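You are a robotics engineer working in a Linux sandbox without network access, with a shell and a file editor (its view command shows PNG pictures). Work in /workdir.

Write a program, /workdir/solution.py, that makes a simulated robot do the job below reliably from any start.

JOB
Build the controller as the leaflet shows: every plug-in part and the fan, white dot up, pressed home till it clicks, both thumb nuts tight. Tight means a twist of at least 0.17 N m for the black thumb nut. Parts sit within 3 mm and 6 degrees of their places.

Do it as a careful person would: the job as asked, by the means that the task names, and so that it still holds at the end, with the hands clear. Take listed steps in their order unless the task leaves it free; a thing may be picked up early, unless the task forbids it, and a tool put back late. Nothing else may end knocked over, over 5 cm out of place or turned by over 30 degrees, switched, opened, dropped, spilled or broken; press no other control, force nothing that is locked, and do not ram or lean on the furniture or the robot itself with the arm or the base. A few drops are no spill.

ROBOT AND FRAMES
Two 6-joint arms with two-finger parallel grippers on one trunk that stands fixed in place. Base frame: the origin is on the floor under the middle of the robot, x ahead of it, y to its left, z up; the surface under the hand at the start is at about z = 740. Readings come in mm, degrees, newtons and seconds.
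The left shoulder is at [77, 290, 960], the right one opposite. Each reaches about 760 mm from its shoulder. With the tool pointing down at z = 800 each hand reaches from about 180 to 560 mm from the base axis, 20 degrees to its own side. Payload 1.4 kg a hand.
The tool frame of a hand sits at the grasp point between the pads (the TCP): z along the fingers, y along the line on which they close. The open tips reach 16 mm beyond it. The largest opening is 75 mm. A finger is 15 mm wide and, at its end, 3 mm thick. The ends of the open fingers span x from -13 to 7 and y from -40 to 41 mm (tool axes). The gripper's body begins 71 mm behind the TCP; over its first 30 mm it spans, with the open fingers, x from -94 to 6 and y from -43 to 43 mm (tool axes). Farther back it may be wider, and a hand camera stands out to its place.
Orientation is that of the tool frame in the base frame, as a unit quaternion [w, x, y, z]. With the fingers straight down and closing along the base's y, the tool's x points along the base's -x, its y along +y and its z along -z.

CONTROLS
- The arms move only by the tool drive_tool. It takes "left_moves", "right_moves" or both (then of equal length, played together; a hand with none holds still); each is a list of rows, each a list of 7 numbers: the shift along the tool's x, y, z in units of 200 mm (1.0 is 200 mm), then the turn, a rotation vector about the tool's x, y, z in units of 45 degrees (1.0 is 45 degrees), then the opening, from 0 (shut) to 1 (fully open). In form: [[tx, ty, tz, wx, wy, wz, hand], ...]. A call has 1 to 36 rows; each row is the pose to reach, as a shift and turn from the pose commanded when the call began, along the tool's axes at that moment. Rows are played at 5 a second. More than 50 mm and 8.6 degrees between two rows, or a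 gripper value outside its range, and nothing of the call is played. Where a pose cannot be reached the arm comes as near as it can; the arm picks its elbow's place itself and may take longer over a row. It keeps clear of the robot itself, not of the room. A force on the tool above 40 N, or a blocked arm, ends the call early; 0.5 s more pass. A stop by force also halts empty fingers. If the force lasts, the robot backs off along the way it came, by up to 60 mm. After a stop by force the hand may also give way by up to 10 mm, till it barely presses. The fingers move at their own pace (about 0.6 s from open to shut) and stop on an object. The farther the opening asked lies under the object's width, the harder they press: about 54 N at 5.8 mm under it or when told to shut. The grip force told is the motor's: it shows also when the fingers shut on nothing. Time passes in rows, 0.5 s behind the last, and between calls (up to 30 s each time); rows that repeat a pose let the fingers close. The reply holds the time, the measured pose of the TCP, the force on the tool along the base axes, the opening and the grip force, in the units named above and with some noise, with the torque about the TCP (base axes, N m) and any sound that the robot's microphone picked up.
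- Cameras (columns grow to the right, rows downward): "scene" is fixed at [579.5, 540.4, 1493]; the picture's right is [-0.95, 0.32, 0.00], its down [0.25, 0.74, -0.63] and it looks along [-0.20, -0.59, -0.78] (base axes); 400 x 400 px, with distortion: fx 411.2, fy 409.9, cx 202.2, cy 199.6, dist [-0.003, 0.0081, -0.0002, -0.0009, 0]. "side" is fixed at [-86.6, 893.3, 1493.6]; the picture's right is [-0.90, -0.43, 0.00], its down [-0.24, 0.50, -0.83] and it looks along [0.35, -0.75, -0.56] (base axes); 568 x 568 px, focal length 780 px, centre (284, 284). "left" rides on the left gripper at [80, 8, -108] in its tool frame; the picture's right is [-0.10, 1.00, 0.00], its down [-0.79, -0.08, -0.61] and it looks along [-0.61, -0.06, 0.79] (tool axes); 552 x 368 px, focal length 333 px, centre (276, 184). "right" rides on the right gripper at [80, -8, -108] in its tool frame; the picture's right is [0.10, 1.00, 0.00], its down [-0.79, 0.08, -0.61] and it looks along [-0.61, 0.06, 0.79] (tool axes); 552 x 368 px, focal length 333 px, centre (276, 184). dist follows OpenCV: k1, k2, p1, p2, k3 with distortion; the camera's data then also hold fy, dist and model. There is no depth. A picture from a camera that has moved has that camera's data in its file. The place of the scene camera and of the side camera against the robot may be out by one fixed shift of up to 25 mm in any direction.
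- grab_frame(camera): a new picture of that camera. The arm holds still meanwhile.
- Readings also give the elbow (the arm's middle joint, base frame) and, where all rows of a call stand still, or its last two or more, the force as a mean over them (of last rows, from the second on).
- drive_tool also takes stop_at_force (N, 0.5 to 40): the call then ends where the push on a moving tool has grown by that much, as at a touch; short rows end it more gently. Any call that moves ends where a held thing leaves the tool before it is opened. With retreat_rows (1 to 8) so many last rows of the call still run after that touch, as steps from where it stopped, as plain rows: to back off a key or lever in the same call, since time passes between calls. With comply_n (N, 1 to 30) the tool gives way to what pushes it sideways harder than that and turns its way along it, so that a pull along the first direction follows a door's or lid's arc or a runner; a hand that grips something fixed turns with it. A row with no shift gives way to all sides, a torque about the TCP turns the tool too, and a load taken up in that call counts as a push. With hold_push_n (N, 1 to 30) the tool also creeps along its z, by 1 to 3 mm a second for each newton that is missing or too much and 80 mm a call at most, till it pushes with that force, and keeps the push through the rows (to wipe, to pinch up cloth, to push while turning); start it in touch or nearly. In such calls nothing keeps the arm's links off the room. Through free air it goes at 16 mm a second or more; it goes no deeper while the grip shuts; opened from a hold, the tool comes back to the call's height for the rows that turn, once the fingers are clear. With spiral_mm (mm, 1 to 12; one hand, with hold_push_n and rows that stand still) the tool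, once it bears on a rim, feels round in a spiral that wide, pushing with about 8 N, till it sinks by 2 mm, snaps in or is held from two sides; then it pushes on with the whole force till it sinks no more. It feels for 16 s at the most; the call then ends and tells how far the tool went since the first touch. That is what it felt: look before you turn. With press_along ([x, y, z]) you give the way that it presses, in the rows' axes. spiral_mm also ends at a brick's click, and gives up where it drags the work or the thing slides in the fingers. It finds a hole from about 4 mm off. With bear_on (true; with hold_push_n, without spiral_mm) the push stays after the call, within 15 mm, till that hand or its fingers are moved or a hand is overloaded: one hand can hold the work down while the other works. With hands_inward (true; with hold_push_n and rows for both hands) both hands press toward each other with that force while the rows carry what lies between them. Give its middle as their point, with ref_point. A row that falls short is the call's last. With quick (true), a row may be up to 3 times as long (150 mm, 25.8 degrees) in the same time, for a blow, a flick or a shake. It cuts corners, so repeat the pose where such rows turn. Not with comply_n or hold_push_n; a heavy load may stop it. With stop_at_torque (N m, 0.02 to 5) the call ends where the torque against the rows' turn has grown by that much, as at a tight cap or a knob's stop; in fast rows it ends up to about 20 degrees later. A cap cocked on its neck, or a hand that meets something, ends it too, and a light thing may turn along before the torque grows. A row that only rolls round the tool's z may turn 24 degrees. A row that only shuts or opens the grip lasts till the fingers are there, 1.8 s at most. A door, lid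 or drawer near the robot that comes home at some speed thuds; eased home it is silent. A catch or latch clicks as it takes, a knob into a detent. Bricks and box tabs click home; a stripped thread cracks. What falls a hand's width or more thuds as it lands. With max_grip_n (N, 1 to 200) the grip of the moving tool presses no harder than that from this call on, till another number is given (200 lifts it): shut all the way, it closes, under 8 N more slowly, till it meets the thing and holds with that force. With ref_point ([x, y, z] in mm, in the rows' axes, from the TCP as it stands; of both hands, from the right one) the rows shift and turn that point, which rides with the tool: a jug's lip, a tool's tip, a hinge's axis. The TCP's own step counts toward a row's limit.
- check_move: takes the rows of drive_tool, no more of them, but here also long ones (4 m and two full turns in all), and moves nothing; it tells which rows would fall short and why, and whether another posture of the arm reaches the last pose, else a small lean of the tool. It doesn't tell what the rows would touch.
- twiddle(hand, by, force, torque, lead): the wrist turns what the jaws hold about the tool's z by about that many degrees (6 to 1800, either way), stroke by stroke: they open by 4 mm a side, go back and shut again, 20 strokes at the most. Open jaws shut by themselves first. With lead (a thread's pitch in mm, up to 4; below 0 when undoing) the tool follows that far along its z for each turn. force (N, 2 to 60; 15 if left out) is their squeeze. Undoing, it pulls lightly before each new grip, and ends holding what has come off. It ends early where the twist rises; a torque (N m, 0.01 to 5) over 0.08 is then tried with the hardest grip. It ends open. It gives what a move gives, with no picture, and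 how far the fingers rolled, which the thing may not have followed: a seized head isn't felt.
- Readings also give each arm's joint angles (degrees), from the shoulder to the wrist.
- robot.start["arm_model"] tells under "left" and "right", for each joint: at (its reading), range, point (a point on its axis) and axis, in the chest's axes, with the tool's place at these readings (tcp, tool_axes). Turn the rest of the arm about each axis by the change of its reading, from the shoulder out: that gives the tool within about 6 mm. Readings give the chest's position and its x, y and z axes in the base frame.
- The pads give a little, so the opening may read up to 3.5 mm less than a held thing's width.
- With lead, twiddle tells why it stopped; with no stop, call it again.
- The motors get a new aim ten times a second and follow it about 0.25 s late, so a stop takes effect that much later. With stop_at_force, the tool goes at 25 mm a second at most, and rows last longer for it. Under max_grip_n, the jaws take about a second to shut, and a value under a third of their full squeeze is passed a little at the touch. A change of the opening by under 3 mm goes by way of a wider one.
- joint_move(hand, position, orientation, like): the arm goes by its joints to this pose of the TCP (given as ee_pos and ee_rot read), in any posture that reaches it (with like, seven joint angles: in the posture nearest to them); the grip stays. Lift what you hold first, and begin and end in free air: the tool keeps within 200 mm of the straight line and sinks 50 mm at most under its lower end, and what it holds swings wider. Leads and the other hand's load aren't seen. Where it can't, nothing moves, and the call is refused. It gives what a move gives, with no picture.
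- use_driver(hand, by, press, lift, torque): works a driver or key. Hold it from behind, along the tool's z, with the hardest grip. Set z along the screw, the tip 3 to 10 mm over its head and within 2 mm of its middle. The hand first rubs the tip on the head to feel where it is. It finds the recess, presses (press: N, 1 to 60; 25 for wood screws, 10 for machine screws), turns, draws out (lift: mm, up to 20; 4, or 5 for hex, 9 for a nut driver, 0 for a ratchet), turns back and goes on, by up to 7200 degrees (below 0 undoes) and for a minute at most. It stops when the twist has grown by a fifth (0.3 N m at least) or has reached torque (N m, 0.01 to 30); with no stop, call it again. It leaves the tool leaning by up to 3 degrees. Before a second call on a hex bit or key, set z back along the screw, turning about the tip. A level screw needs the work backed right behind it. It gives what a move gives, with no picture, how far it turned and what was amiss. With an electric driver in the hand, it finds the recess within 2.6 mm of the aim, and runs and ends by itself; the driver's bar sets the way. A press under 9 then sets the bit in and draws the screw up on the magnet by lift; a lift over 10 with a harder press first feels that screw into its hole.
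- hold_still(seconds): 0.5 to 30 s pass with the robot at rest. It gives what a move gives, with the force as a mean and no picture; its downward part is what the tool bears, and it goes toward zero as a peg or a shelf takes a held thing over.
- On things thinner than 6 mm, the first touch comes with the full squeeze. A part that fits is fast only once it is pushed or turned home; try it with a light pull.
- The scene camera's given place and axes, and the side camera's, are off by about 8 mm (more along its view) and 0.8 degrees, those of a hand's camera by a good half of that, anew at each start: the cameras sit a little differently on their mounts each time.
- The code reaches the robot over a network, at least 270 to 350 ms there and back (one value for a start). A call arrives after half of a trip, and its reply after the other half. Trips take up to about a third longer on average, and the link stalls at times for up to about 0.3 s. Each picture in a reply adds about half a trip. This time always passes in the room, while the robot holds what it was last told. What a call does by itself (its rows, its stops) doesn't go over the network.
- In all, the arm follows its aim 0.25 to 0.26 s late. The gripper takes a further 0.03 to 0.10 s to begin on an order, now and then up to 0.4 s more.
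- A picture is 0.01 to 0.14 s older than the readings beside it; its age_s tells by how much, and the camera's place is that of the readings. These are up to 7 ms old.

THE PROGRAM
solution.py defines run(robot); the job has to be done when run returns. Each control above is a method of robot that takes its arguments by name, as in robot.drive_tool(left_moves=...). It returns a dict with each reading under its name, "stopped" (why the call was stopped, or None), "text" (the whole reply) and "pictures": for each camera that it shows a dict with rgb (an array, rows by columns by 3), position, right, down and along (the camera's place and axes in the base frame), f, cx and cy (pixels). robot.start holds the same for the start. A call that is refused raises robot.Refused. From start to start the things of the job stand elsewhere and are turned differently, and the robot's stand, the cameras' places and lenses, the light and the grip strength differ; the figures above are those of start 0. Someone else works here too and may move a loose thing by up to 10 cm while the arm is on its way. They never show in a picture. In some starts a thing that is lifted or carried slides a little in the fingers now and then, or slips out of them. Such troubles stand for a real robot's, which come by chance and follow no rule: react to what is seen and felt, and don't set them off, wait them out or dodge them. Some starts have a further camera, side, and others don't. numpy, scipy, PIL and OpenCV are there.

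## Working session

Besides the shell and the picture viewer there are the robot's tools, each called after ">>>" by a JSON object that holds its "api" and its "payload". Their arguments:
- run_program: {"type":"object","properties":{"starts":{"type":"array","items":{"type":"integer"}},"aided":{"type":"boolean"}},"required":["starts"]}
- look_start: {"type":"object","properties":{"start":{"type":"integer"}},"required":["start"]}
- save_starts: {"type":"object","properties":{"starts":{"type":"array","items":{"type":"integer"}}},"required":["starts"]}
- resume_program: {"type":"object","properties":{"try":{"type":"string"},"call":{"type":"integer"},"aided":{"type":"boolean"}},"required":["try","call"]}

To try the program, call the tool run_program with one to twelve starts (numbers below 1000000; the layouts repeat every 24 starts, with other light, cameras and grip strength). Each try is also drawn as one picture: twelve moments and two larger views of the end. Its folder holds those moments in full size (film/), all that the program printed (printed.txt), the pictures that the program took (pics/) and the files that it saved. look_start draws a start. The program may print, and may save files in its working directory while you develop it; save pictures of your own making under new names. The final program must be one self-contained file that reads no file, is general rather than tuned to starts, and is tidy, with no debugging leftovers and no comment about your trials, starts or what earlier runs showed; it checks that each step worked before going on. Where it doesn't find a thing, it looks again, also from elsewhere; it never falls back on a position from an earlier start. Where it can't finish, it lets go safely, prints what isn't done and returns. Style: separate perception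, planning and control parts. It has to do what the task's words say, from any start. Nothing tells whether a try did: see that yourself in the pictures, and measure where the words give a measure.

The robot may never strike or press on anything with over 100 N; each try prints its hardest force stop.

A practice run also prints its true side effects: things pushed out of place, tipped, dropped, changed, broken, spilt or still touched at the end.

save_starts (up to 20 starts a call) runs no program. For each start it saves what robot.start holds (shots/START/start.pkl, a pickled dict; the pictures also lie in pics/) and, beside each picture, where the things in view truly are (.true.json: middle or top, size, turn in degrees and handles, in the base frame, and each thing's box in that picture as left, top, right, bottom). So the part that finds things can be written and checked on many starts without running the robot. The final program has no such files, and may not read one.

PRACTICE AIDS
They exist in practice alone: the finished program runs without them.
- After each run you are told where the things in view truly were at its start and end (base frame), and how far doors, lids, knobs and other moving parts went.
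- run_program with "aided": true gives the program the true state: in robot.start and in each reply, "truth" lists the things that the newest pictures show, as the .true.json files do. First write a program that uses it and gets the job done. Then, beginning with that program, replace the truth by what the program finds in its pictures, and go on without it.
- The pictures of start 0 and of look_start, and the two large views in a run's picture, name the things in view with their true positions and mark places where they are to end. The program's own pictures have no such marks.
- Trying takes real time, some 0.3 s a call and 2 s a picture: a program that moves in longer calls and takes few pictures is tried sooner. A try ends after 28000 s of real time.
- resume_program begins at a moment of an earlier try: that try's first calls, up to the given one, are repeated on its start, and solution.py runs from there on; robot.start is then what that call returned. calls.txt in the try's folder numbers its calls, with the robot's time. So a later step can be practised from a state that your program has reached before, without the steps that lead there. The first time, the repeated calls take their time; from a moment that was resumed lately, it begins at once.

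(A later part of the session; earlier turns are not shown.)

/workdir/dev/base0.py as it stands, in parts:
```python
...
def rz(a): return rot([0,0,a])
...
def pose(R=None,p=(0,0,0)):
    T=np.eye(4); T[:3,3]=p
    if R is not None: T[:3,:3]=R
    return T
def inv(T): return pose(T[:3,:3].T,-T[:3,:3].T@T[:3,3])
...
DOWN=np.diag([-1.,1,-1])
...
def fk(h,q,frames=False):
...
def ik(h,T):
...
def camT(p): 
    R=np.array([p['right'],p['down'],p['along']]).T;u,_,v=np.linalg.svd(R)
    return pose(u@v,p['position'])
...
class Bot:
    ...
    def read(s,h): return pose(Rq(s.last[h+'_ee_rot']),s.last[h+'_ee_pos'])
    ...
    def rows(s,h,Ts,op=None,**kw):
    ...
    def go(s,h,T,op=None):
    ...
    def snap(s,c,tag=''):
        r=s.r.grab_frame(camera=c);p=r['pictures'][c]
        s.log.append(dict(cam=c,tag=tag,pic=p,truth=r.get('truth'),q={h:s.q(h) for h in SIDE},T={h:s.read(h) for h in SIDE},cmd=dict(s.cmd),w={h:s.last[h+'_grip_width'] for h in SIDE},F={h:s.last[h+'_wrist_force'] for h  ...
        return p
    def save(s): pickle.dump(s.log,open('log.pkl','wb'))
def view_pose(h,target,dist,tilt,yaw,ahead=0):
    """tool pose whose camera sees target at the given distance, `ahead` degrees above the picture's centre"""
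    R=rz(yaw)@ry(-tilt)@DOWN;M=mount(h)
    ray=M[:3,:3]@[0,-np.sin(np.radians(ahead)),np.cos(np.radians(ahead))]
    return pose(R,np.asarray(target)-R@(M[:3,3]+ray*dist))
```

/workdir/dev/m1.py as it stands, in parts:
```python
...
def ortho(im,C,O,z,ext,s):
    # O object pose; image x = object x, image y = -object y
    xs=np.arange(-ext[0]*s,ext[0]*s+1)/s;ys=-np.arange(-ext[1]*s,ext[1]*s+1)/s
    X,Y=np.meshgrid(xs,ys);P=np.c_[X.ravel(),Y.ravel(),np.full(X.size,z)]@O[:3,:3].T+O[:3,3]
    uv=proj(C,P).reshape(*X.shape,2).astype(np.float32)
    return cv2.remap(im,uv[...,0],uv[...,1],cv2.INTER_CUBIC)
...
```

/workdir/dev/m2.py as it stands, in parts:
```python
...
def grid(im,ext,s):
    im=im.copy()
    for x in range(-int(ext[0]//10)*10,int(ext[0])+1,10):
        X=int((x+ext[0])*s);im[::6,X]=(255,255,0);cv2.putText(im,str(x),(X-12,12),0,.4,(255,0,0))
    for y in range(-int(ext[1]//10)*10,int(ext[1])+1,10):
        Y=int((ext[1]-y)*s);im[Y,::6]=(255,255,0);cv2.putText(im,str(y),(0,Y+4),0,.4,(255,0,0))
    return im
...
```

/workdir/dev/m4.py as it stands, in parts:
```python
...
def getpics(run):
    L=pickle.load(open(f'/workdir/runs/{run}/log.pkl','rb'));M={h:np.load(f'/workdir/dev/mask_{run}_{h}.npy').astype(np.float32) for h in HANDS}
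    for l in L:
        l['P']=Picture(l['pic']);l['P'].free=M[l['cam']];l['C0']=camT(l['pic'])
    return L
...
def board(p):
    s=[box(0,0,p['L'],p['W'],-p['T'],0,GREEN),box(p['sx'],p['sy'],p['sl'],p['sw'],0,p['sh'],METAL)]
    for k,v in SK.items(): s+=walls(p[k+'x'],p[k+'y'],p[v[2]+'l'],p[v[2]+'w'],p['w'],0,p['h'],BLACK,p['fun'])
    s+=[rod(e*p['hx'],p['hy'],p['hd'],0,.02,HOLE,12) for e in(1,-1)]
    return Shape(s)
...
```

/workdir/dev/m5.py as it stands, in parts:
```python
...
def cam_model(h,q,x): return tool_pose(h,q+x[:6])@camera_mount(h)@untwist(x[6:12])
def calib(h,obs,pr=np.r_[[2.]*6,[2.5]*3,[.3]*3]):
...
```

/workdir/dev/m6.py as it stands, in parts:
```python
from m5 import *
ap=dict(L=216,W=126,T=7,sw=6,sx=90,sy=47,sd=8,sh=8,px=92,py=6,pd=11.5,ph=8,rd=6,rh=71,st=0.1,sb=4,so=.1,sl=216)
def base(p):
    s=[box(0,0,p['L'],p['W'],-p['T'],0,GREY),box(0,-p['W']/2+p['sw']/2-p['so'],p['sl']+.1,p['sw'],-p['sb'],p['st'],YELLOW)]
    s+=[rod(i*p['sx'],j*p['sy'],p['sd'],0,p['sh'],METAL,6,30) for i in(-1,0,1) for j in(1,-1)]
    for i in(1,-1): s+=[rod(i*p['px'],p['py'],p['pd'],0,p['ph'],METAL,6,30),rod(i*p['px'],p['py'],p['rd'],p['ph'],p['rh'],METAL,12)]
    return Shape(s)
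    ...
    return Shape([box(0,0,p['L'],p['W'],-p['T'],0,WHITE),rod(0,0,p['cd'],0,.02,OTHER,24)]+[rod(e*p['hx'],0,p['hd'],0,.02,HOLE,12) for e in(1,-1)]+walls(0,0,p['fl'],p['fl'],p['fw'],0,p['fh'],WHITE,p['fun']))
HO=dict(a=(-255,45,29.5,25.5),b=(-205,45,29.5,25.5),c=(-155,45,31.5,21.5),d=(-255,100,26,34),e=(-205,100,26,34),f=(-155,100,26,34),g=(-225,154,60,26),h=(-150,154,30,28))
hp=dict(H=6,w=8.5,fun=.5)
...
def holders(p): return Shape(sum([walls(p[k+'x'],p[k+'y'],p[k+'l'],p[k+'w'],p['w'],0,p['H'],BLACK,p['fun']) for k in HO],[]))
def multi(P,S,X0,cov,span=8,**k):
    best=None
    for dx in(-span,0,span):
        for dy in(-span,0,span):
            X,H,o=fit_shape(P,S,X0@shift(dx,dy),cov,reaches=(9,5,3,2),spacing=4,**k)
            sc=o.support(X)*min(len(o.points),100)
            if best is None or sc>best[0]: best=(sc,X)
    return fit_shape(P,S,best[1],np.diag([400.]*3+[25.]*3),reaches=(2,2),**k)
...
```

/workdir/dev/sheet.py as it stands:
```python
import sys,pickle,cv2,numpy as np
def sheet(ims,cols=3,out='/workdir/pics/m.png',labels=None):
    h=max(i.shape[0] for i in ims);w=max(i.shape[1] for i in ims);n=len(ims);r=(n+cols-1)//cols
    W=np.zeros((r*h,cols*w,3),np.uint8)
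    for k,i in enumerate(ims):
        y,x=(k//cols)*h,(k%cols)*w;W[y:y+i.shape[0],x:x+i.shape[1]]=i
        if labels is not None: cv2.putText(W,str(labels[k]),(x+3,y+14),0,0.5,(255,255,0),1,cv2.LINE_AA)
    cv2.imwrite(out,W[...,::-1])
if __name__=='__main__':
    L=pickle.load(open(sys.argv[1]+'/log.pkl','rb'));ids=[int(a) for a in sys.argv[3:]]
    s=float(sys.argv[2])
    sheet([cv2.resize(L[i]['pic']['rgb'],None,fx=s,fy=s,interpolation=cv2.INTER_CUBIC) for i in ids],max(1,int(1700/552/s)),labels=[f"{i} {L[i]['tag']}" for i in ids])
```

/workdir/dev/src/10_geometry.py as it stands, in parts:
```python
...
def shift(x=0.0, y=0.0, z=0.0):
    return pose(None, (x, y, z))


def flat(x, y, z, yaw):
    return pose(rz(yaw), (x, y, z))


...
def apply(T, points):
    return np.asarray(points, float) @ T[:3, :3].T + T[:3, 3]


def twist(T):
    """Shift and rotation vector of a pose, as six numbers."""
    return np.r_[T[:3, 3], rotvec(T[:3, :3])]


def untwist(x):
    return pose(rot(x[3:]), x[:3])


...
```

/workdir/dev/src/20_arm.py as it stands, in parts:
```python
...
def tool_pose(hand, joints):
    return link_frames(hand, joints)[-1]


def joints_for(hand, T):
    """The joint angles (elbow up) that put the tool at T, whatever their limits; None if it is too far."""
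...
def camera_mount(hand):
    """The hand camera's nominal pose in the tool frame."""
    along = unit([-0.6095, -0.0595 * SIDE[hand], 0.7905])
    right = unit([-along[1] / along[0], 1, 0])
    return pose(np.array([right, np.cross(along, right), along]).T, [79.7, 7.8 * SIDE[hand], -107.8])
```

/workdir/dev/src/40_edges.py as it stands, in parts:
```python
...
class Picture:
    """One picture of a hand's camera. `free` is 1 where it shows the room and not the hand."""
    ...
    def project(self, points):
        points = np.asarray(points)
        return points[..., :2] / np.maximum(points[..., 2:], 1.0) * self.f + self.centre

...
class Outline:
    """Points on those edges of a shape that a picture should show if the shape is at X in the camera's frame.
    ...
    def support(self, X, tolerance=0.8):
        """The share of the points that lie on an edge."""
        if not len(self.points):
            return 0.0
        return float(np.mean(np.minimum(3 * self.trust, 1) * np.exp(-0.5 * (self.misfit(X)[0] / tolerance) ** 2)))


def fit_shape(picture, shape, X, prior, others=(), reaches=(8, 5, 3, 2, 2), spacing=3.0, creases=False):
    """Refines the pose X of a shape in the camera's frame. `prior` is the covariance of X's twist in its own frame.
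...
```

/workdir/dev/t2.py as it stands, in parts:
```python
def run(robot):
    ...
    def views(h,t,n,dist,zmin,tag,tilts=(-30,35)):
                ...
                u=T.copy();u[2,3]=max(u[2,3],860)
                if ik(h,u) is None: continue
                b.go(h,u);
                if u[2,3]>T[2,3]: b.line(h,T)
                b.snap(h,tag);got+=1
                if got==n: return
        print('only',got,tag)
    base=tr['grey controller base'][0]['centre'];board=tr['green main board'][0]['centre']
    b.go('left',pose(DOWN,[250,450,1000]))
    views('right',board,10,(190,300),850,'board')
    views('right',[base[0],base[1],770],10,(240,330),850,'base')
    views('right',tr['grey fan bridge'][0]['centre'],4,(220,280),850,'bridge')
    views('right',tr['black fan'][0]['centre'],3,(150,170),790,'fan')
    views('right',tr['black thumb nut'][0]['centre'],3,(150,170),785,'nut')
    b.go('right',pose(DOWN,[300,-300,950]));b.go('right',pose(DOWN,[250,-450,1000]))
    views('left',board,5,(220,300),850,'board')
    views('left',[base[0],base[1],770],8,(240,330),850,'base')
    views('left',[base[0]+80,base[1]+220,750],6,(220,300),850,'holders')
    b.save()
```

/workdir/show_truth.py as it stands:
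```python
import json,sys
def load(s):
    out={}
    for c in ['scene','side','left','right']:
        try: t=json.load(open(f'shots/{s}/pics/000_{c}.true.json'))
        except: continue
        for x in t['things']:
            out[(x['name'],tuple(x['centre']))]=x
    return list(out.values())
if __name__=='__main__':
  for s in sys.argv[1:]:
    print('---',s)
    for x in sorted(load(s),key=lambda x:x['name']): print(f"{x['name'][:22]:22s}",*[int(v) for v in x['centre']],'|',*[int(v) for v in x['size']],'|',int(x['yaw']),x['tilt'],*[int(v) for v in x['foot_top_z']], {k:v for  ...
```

View /workdir/pics/m.png

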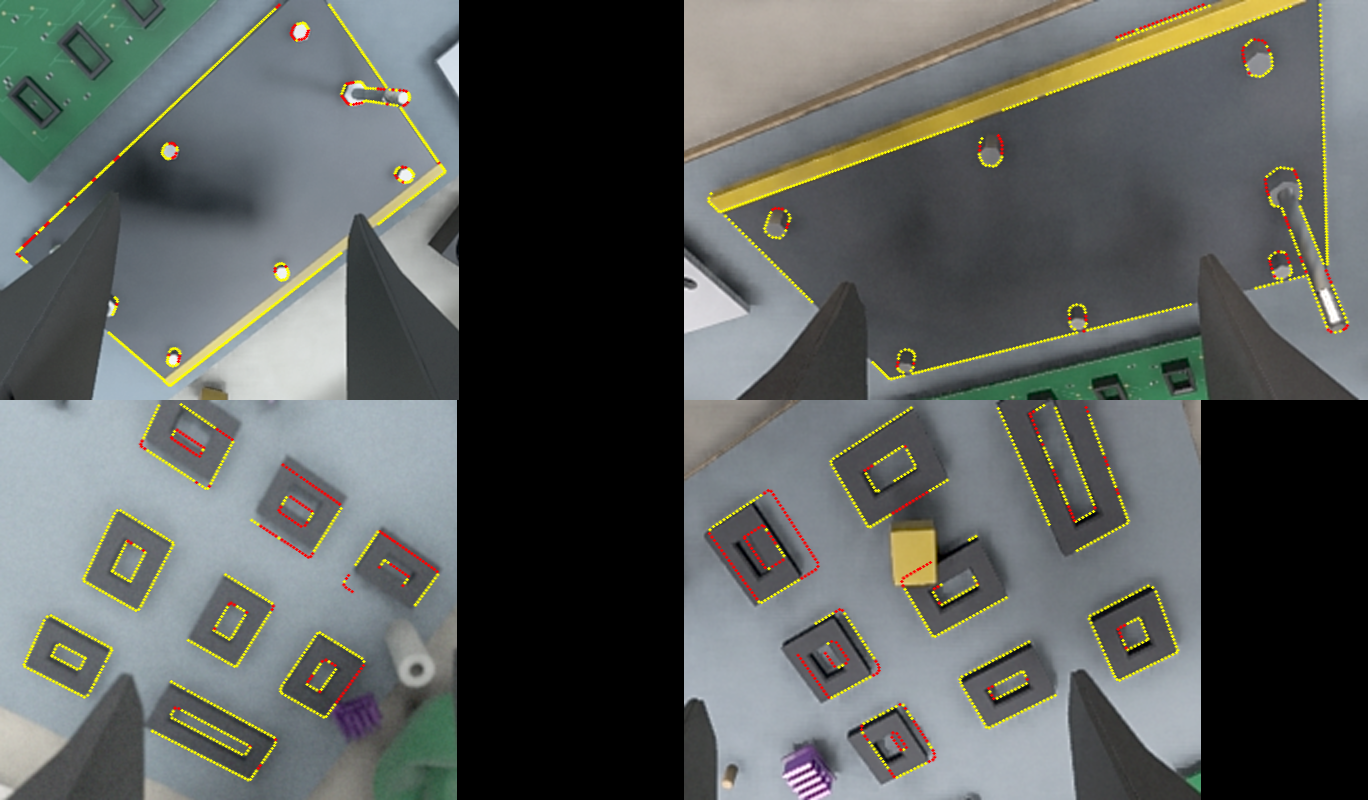

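```bash
cd /workdir; python3 - <<'E'
s=open('dev/m6.py').read()
s=s.replace("a=(-255,45,29.5,25.5),b=(-205,45,29.5,25.5),c=(-155,45,31.5,21.5)","a=(-255,40,31.5,21.5),b=(-205,40,29.5,25.5),c=(-155,40,29.5,25.5)").replace("T=7,sw=6,sx=90,sy=47,sd=8,sh=8","T=6.5,sw=6,sx=88,sy=47,sd=8,sh=9.5").replace("ph=8,","ph=9.5,").replace("st=0.1,sb=4","st=0.8,sb=5").replace("(0,0,8)","(0,0,6.5)")
open('dev/m6.py','w').write(s)
s=open('dev/t2.py').read()
a=s.index("    b.go('left',pose(DOWN,[250,450,1000]))")
s=s[:a]+'''    b.go('right',pose(DOWN,[250,-450,1000]))
    views('left',board,3,(220,300),850,'board')
    views('left',[base[0],base[1],770],3,(240,330),850,'base')
    views('left',[base[0]+80,base[1]+220,750],3,(220,300),850,'holders')
    for n in('processor module','purple driver module','yellow relay','red fuse','orange terminal','white spacer'):
        for x in tr[n][:1 if 'spacer' in n else 3]:
            near=[y for v in tr.values() for y in v if np.hypot(*(np.array(y['centre'])-x['centre'])[:2])<(170 if 'base' in y['name'] else 110)]
            views('left',x['centre'],3,(150,210),max(y['foot_top_z'][1] for y in near)+32,n+str(x['tilt']),(-20,30))
    b.go('left',pose(DOWN,[300,200,950]))
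    if base[1]>-100 and base[0]<400:
        T=view_pose('left',board,250,15,-45,10)
        for d in np.r_[np.eye(6),-np.eye(6)]:
            q=ik('left',T)
            b.go('left',fk('left',q+4*d));b.go('left',T);b.snap('left','repeat')
        b.go('left',pose(DOWN,[300,250,950]))
        for op in(.75,.5,.25,0,1):
            b.rows('left',[b.cmd['left']]*4,op);b.snap('left','own')
        for yaw,tilt in((0,0),(90,0),(-90,0),(45,0)):
            b.go('right',pose(rz(yaw)@DOWN,[330,-100,1000]))
            for t,y,z in((45,-90,1030),(60,-80,1090)):
                if b.go('left',view_pose('left',[330,-100,z],330,t,y,10)): b.snap('left','gripper')
    b.save()
'''
open('dev/t3.py','w').write(s)
E
python3 dev/m6.py | grep med | sed -n '2p;6p'; cat dev/base0.py dev/t3.py > solution.py
```

```text
med 0.113 mean 0.009 18323 {'T': 6.87, 'sw': 5.93, 'sx': 88.37, 'sy': 47.26, 'sd': 7.69, 'sh': 8.92, 'px': 92.38, 'py': 6.05, 'pd': 11.66, 'ph': 9.22, 'rd': 5.82, 'rh': 69.94, 'st': 0.82, 'sb': 4.5, 'so': 0.25, 'sl': 215.86}
med 0.111 mean -0.007 8089 {'H': 6.03, 'w': 8.25, 'fun': 0.76, 'ax': -254.99, 'ay': 40.03, 'al': 31.5, 'aw': 22.07, 'bx': -204.97, 'by': 40.05, 'bl': 29.44, 'bw': 25.58, 'cx': -154.94, 'cy': 40.05, 'cl': 29.5, 'cw': 25.54, 'dl': 25.62, 'dw': 33.49, 'ex': -204.99, 'ey': 100.0, 'el': 25.53, 'ew': 33.47, 'fl': 25.53, 'fw': 33.47, 'gx': -224.98, 'gy': 154.96, 'gl': 59.46, 'gw': 25.57, 'hx': -150.05, 'hy': 154.94, 'hl': 30.52, 'hw': 26.48}
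```

>>> {"api": "run_program", "payload": {"starts": [18], "aided": true}}

```text
start 18: the program crashed; ended at 157 s after 99 calls; force stops 0; side effects: none; picture: runs/007_start18/film.png
truly, at the start (base frame, mm): grey controller base middle [361.0, -73.0, 788.0], turned -90.0 degrees; green main board middle [501.0, -105.0, 768.0], turned -90.0 degrees; white spacer middle [307.0, 201.0, 771.0], turned -179.0 degrees; white spacer middle [297.0, 83.0, 771.0], turned -162.0 degrees; grey fan bridge middle [327.0, -309.0, 761.0], turned -90.0 degrees; processor module middle [628.0, 199.0, 749.0], turned -95.0 degrees; purple driver module middle [355.0, 70.0, 759.0], turned -144.0 degrees; purple driver module middle [317.0, 151.0, 759.0], turned 136.0 degrees; purple driver module middle [598.0, 51.0, 750.0], turned 5.0 degrees; yellow relay middle [556.0, 175.0, 760.0], turned 5.0 degrees; red fuse middle [209.0, -68.0, 750.0], turned 163.0 degrees; orange terminal middle [501.0, 194.0, 755.0], turned 94.0 degrees; orange terminal middle [473.0, 43.0, 760.0], turned -5.0 degrees; black thumb nut middle [397.0, -220.0, 756.0], turned -97.0 degrees; black thumb nut middle [215.0, -210.0, 747.0], turned 34.0 degrees; black fan middle [418.0, -375.0, 759.0], turned 161.0 degrees
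truly, at the end (base frame, mm): grey controller base middle [361.0, -73.0, 788.0], turned -90.0 degrees; green main board middle [501.0, -105.0, 768.0], turned -90.0 degrees; white spacer middle [307.0, 201.0, 771.0], turned -179.0 degrees; white spacer middle [297.0, 83.0, 771.0], turned -162.0 degrees; grey fan bridge middle [327.0, -309.0, 761.0], turned -90.0 degrees; processor module middle [628.0, 199.0, 749.0], turned -95.0 degrees; purple driver module middle [355.0, 70.0, 759.0], turned -144.0 degrees; purple driver module middle [317.0, 151.0, 759.0], turned 136.0 degrees; purple driver module middle [598.0, 51.0, 750.0], turned 5.0 degrees; yellow relay middle [556.0, 175.0, 760.0], turned 5.0 degrees; red fuse middle [209.0, -68.0, 750.0], turned 163.0 degrees; orange terminal middle [501.0, 194.0, 755.0], turned 94.0 degrees; orange terminal middle [473.0, 43.0, 760.0], turned -5.0 degrees; black thumb nut middle [397.0, -220.0, 756.0], turned -97.0 degrees; black thumb nut middle [215.0, -210.0, 747.0], turned 34.0 degrees; black fan middle [418.0, -375.0, 759.0], turned 161.0 degrees
only 0 purple driver module0
only 0 red fuse0
only 0 orange terminal0
Traceback (most recent call last):
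  File "solution.py", line 131, in run
    b.go('left',fk('left',q+4*d));b.go('left',T);b.snap('left','repeat')
                          ~^~~~
TypeError: unsupported operand type(s) for +: 'NoneType' and 'float'
```

```bash
cd /workdir; cat > dev/m8.py <<'E'
from m6 import *
run='007_start18'
L=pickle.load(open(f'runs/{run}/log.pkl','rb'))
A=np.array([l['pic']['rgb'] for l in L if l['tag']!='own']).astype(np.float32)
m=(A.max(3).max(0)<110)|(np.percentile(A.mean(3),80,axis=0)<75)
m=cv2.morphologyEx(m.astype(np.uint8),cv2.MORPH_OPEN,np.ones((3,3)));m[300:]=1
for h in HANDS: np.save(f'dev/mask_{run}_{h}.npy',1-cv2.dilate(m,np.ones((7,7))))
L=getpics(run);bp,_=pickle.load(open('dev/board.pkl','rb'));OT=pickle.load(open('dev/others.pkl','rb'))
M=flat(361,-73,749,-90);h='left'
SH=dict(board=(board(bp),shift(32,140,9.6)),base=(base(OT['base'][0]),shift(0,0,6.5)),holders=(holders(OT['holders'][0]),shift()))
obs=[];x=np.zeros(12)
for rnd in range(2):
  obs=[]
  for l in L:
    if l['tag'] in SH:
        S,o=SH[l['tag']];X,H,ol=multi(l['P'],S,inv(cam_model(h,l['q'][h],x))@M@o,np.diag([100,100,36,4,4,4.]),span=12)
        if ol.support(X)>.55: obs.append((l['q'][h],M@o,X,H));x=calib(h,obs)
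  print(len(obs),x)
pickle.dump(x,open('dev/cal18.pkl','wb'))
R=[]
for l in L:
    if l['tag']=='repeat':
        S,o=SH['board'];C=tool_pose(h,joints_for(h,l['C0']@inv(camera_mount(h)))+x[:6])@camera_mount(h)@untwist(x[6:])
        X,H,ol=multi(l['P'],S,inv(C)@M@o,np.diag([25,25,9,1,1,1.]),span=3)
        R.append(np.r_[twist(inv(X)@inv(C)@M@o),l['q'][h]-joints_for(h,l['cmd'][h])])
R=np.array(R);print(np.c_[R[:,:6]-R[:,:6].mean(0),R[:,6:]])
ims=[];lab=[]
for i,l in enumerate(L):
    t=[y for y in l['truth'] if l['tag']==y['name']+str(y['tilt'])]
    if t:
        C=cam_model(h,l['q'][h],x);us=[l['P'].project(apply(inv(C),y['centre'])) for y in t];u=min(us,key=lambda u:np.hypot(*(u-[276,115])))
        r=64 if 'proc' in l['tag'] or 'spac' in l['tag'] else 34
        im=cv2.getRectSubPix(l['pic']['rgb'],(2*r,2*r),tuple(np.round(u)+.5));ims.append(cv2.resize((255*(im/255.)**.75).astype(np.uint8),(270,270),interpolation=cv2.INTER_CUBIC));lab.append(f"{i} {l['tag'][:6]}{l['tag'][-3:]}")
sheet(ims,6,labels=lab)
E
rm pics/m.png; python3 dev/m8.py
```

```text
Traceback (most recent call last):
  File "/workdir/dev/m8.py", line 3, in <module>
    L=pickle.load(open(f'runs/{run}/log.pkl','rb'))
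                  ~~~~^^^^^^^^^^^^^^^^^^^^^^^^^^^^
FileNotFoundError: [Errno 2] No such file or directory: 'runs/007_start18/log.pkl'
```

View /workdir/pics/m.png

```text
The path /workdir/pics/m.png does not exist. Please provide a valid path.
```

```bash
cd /workdir; python3 - <<'E'
s=open('dev/t3.py').read()
a=s.index("    views('left',board,3");e=s.index("    b.go('left',pose(DOWN,[300,200,950]))")
s=s[:a]+"    views('left',board,2,(220,300),850,'board')\n    views('left',[base[0]+80,base[1]+220,750],2,(220,300),850,'holders')\n"+s[e:]
s=s.replace("T=view_pose('left',board,250,15,-45,10)","T=view_pose('left',board,260,12,-30,10)")
open('dev/t4.py','w').write(s)
exec(open('dev/base0.py').read())
print(ik('left',view_pose('left',[501,-55,768],260,12,-30,10)))
for t,y,z in((45,-90,1030),(60,-80,1090)): T=view_pose('left',[330,-100,z],330,t,y,10);print(ik('left',T),T[:3,3])
E
cat dev/base0.py dev/t4.py > solution.py
cat > dev/m8.py <<'E'
from m6 import *
import json,os
from show_truth import load
def loadpics(run,masks=True):
    L=[]
    for f in sorted(glob.glob(f'/workdir/runs/{run}/pics/*.png')):
        h=f.split('_')[-1][:-4]
        if h not in HANDS: continue
        p=json.load(open(f[:-3]+'json'));p['rgb']=cv2.imread(f)[...,::-1].copy();C=camT(p)
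        L.append(dict(cam=h,pic=p,P=Picture(p),C0=C,q={h:joints_for(h,C@inv(camera_mount(h)))},f=os.path.basename(f)))
    for h in HANDS:
        A=np.array([l['pic']['rgb'] for l in L if l['cam']==h]).astype(np.float32)
        m=(A.max(3).max(0)<110)|(np.percentile(A.mean(3),80,axis=0)<75)
        m=cv2.morphologyEx(m.astype(np.uint8),cv2.MORPH_OPEN,np.ones((3,3)));m[300:]=1
        for l in L:
            if l['cam']==h: l['P'].free=(1-cv2.dilate(m,np.ones((7,7)))).astype(np.float32)
    return L
bp,_=pickle.load(open('dev/board.pkl','rb'));OT=pickle.load(open('dev/others.pkl','rb'))
SH=dict(board=(board(bp),shift(32,140,9.6)),base=(base(OT['base'][0]),shift(0,0,6.5)),holders=(holders(OT['holders'][0]),shift()))
def autocal(L,h,M):
  x=np.zeros(12)
  for rnd in range(2):
    obs=[]
    for l in L:
      if l['cam']!=h: continue
      for tag,(S,o) in SH.items():
        X=inv(cam_model(h,l['q'][h],x))@M@o
        if len(Outline(l['P'],S,X).points)<280: continue
        X,H,ol=multi(l['P'],S,X,np.diag([100,100,36,4,4,4.]),span=12) if len(obs)<4 and rnd==0 else fit_shape(l['P'],S,X,np.diag([16,16,9,1,1,1.]))
        if ol.support(X)>.6:
            obs.append((l['q'][h],M@o,X,H))
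            if len(obs)<6 and rnd==0: x=calib(h,obs)
    x=calib(h,obs)
  print(len(obs),x);return x
if __name__=='__main__':
  L=loadpics('007_start18');h='left';x=autocal(L,h,flat(361,-73,749,-90));pickle.dump(x,open('dev/cal18.pkl','wb'))
  ims=[];lab=[]
  for i,l in enumerate(L):
    if l['cam']!=h or i<11: continue
    C=cam_model(h,l['q'][h],x);T=[y for y in load(18) if max(y['size'])<60];us=np.array([l['P'].project(apply(inv(C),y['centre'])) for y in T]);k=np.hypot(*(us-[276,115]).T).argmin();u=us[k];n=T[k]['name']
    r=64 if 'proc' in n or 'spac' in n else 34
    im=cv2.getRectSubPix(l['pic']['rgb'],(2*r,2*r),tuple(np.round(u)+.5));ims.append(cv2.resize((255*(im/255.)**.75).astype(np.uint8),(270,270),interpolation=cv2.INTER_CUBIC));lab.append(f"{i} {n[:6]}{T[k]['tilt']}")
  sheet(ims,6,labels=lab)
E
cp show_truth.py dev/; python3 dev/m8.py
```

```text
[39.38 57.57 41.25 69.34 91.94  9.17]
[ 25.37   5.9   73.88  77.03  50.29 -56.15] [ 337.14   82.09 1108.42]
[ 21.06 -15.52 100.63  53.11  42.11 -39.7 ] [ 302.96   94.44 1118.62]
21 [ 0.53 -0.75  2.07 -2.26  1.17  0.89  1.46 -2.55  1.16 -0.24  0.02 -0.06]
```

View /workdir/pics/m.png

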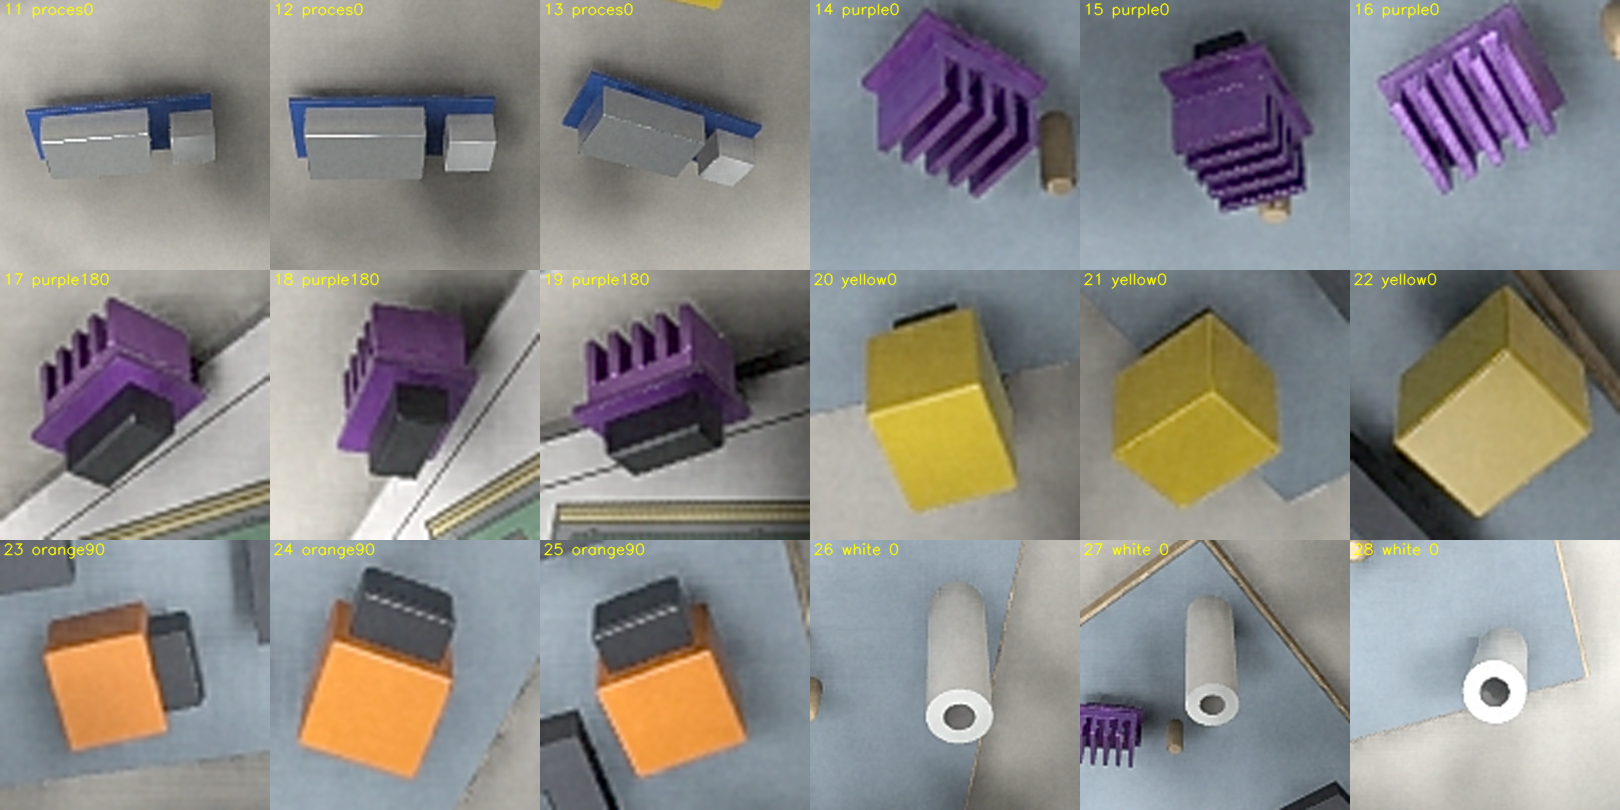

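>>> {"api": "run_program", "payload": {"starts": [3], "aided": true}}

```text
start 3: the program ran to its end; ended at 101 s after 76 calls; force stops 0; side effects: none; picture: runs/008_start3/film.png
truly, at the start (base frame, mm): grey controller base middle [361.0, -23.0, 788.0], turned -90.0 degrees; green main board middle [501.0, -55.0, 768.0], turned -90.0 degrees; white spacer middle [265.0, 291.0, 762.0], turned 37.0 degrees; white spacer middle [429.0, 250.0, 771.0], turned -31.0 degrees; grey fan bridge middle [327.0, -259.0, 761.0], turned -90.0 degrees; processor module middle [263.0, 202.0, 750.0], turned 148.0 degrees; purple driver module middle [369.0, 144.0, 759.0], turned 156.0 degrees; purple driver module middle [471.0, 254.0, 759.0], turned -124.0 degrees; purple driver module middle [224.0, 146.0, 750.0], turned -116.0 degrees; yellow relay middle [265.0, 77.0, 751.0], turned -149.0 degrees; red fuse middle [559.0, 248.0, 759.0], turned 7.0 degrees; orange terminal middle [203.0, 287.0, 751.0], turned 169.0 degrees; orange terminal middle [302.0, 298.0, 751.0], turned -23.0 degrees; black thumb nut middle [411.0, -193.0, 756.0], turned -18.0 degrees; black thumb nut middle [402.0, -344.0, 756.0], turned -161.0 degrees; black fan middle [244.0, -126.0, 750.0], turned 107.0 degrees
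truly, at the end (base frame, mm): grey controller base middle [361.0, -23.0, 788.0], turned -90.0 degrees; green main board middle [501.0, -55.0, 768.0], turned -90.0 degrees; white spacer middle [265.0, 291.0, 762.0], turned 37.0 degrees; white spacer middle [429.0, 250.0, 771.0], turned -31.0 degrees; grey fan bridge middle [327.0, -259.0, 761.0], turned -90.0 degrees; processor module middle [263.0, 202.0, 750.0], turned 148.0 degrees; purple driver module middle [369.0, 144.0, 759.0], turned 156.0 degrees; purple driver module middle [471.0, 254.0, 759.0], turned -124.0 degrees; purple driver module middle [224.0, 146.0, 750.0], turned -116.0 degrees; yellow relay middle [265.0, 77.0, 751.0], turned -149.0 degrees; red fuse middle [559.0, 248.0, 759.0], turned 7.0 degrees; orange terminal middle [203.0, 287.0, 751.0], turned 169.0 degrees; orange terminal middle [302.0, 298.0, 751.0], turned -23.0 degrees; black thumb nut middle [411.0, -193.0, 756.0], turned -18.0 degrees; black thumb nut middle [402.0, -344.0, 756.0], turned -161.0 degrees; black fan middle [244.0, -126.0, 750.0], turned 107.0 degrees
unreachable right [ 330. -100. 1000.]
```

```bash
cd /workdir; cat > dev/m9.py <<'E'
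from m8 import *
L=pickle.load(open('runs/008_start3/log.pkl','rb'));h='left';M=flat(361,-23,749,-90)
x=pickle.load(open('dev/cal0.pkl','rb'))['006_start3','left']
R=[]
for l in L:
    l['P']=Picture(l['pic']);l['P'].free=np.load('dev/mask_006_start3_left.npy').astype(np.float32);l['C0']=camT(l['pic'])
    if l['tag']=='repeat':
        q=joints_for(h,l['C0']@inv(camera_mount(h)))
        S,o=SH['board'];C=cam_model(h,q,x)
        X,H,ol=multi(l['P'],S,inv(C)@M@o,np.diag([25,25,9,1,1,1.]),span=3)
        Ct=M@o@inv(X);qt=joints_for(h,Ct@inv(untwist(x[6:]))@inv(camera_mount(h)))
        R.append(np.r_[twist(inv(X)@inv(C)@M@o),qt-q,q-joints_for(h,l['cmd'][h])])
R=np.array(R);print(np.c_[R[:,:12]-R[:,:12].mean(0),R[:,12:]])
ims=[(255*(l['pic']['rgb']/255.)**.55).astype(np.uint8) for l in L if l['tag'] in('gripper',)]
own=[(255*(l['pic']['rgb']/255.)**.55).astype(np.uint8) for l in L if l['tag'] in('own',)]
sheet(ims[:6]+[ims[6],own[1],own[3]],3)
E
rm pics/m.png; python3 dev/m9.py
```

```text
[[-0.52  0.63  0.5   0.05 -0.02  0.09 -0.07 -0.   -0.1   0.05  0.01  0.01 -0.09 -0.24  0.52 -0.3  -0.24 -0.04]
 [-0.64  0.63 -0.34 -0.1   0.01  0.08 -0.12  0.37 -0.66  0.37 -0.06 -0.04  0.02 -0.82  2.16 -1.2   0.01  0.03]
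 [-0.78  0.9   0.38  0.03 -0.08  0.1  -0.14 -0.05  0.02 -0.05 -0.05 -0.03  0.13 -0.13  0.24 -0.28  0.06  0.02]
 [-0.3   0.32  0.42  0.05 -0.03  0.06 -0.04 -0.12  0.14 -0.08  0.01  0.02  0.04  0.21 -0.74  0.59  0.03  0.01]
 [-0.49  0.42  0.33  0.06  0.    0.04 -0.04 -0.17  0.27 -0.15  0.04 -0.01  0.03  0.67 -1.81  1.01  0.17 -0.  ]
 [-0.23 -0.33 -0.79 -0.09  0.05 -0.   -0.01  0.1  -0.03  0.03 -0.02 -0.01 -0.02  0.51 -0.64  0.41 -0.04  0.3 ]
 [ 0.67 -0.98 -0.72 -0.09  0.07 -0.09  0.12  0.12 -0.09  0.08  0.    0.03 -0.05  0.47 -1.13  1.19 -0.03  0.02]
 [ 1.27 -0.89  0.62  0.04 -0.   -0.14  0.17 -0.04 -0.07  0.08  0.03  0.02 -0.08  0.1  -0.94  0.61  0.02  0.05]
 [ 0.5  -0.48 -0.3  -0.03  0.1  -0.06  0.1   0.18 -0.29  0.19  0.06  0.03 -0.03  0.5  -1.    0.73 -0.13 -0.07]
 [ 0.5  -0.14  0.37  0.1  -0.04 -0.04  0.07 -0.23  0.38 -0.25  0.04  0.02  0.    0.46 -1.46  0.9  -0.05 -0.11]
 [-0.04  0.3   0.47  0.07 -0.07  0.03 -0.03 -0.22  0.34 -0.21 -0.01  0.01  0.09  0.64 -1.9   0.98 -0.2  -0.12]
 [ 0.05 -0.4  -0.93 -0.08  0.02 -0.07  0.    0.05  0.09 -0.08 -0.05 -0.06  0.02  0.59 -0.93  0.61 -0.03 -0.41]]
```

View /workdir/pics/m.png

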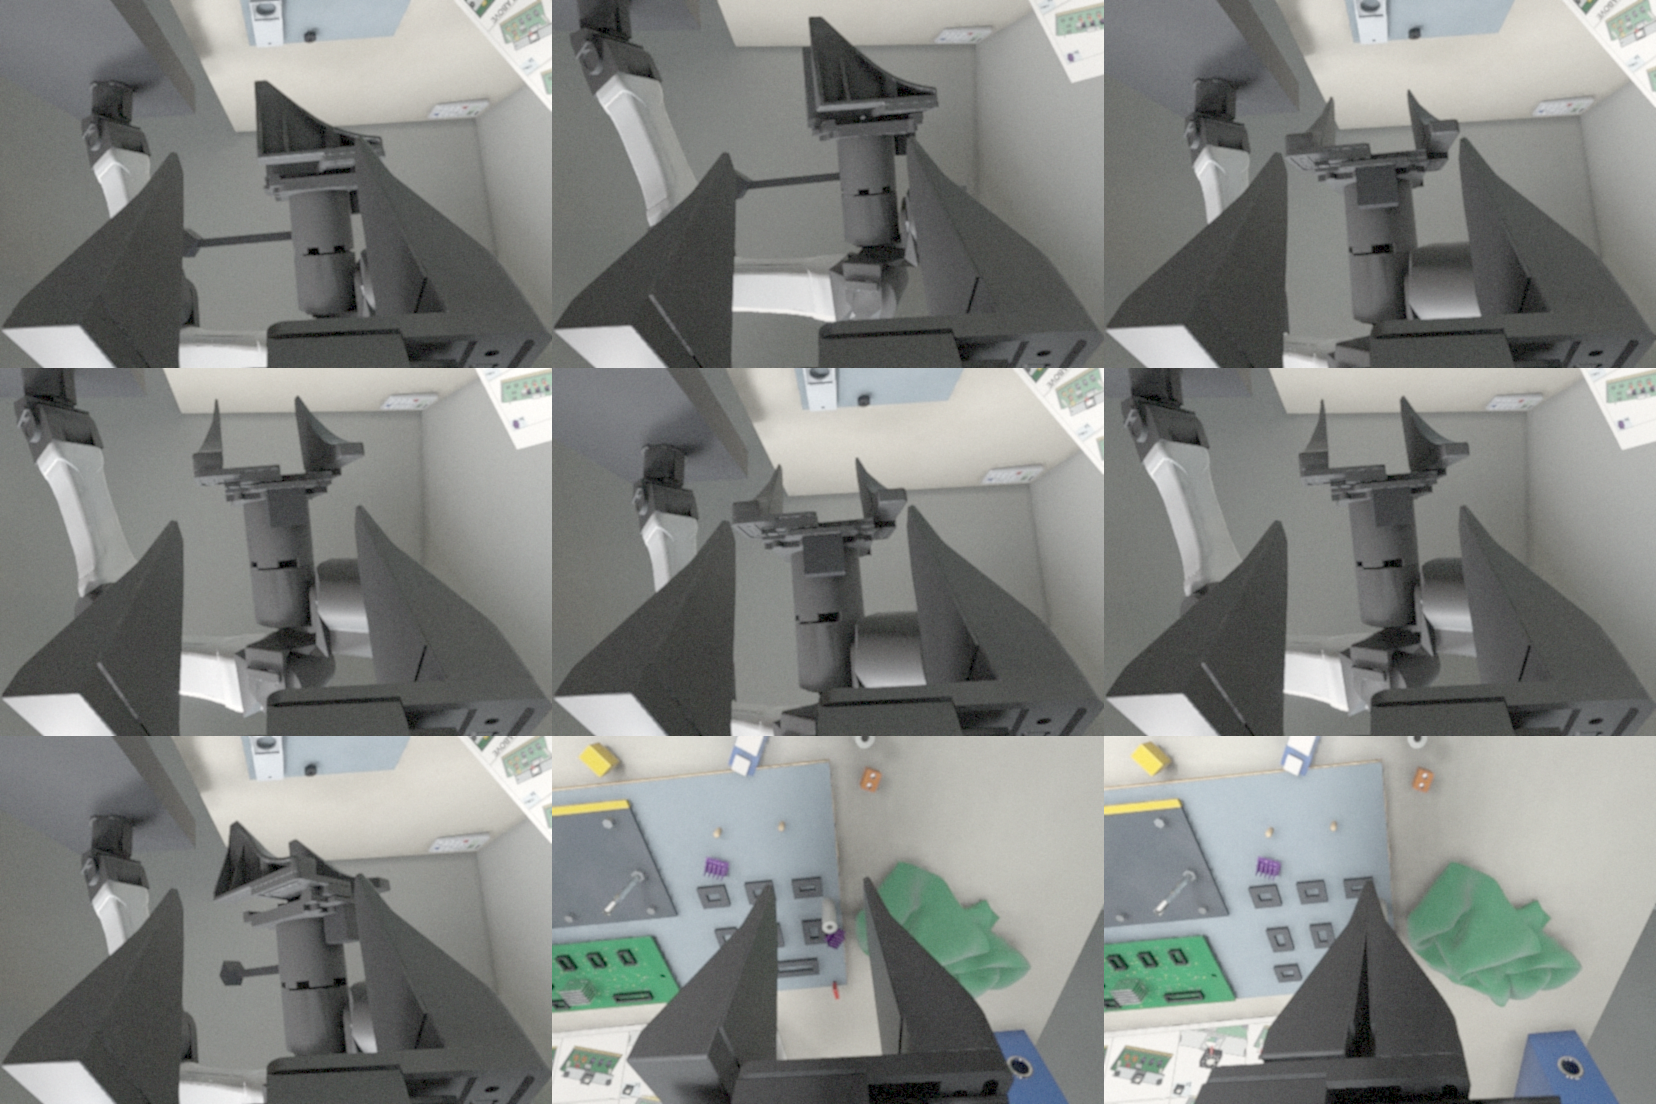

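```bash
cd /workdir; cat > dev/m10.py <<'E'
from m8 import *
from m1 import ortho
from m2 import grid
L=pickle.load(open('runs/008_start3/log.pkl','rb'));cal=pickle.load(open('dev/cal0.pkl','rb'))
G=[l for l in L if l['tag']=='gripper'];ims=[]
for i,Rp,d in((0,np.array([[1,0,0],[0,0,-1],[0,1,0.]]),-37.5),(2,np.array([[0,0,1],[1,0,0],[0,1,0.]]),0)):
    l=G[i];C=cam_model('left',l['q']['left'],cal['006_start3','left']);T=tool_pose('right',l['q']['right']+cal['006_start3','right'][:6])
    print(inv(T)@C[:,3])
    o=ortho(l['pic']['rgb'],C,T@pose(Rp,[-30*(i==0),0,-50]),d,(130 if i==0 else 85,85),4.2)
    ims.append(grid((255*(o/255.)**.55).astype(np.uint8),(130 if i==0 else 85,85),4.2))
cv2.imwrite('pics/m.png',np.hstack(ims)[...,::-1])
E
rm pics/m.png; python3 dev/m10.py
```

```text
[ -19.41  320.52 -126.74    1.  ]
[-320.36  -11.32 -132.75    1.  ]
```

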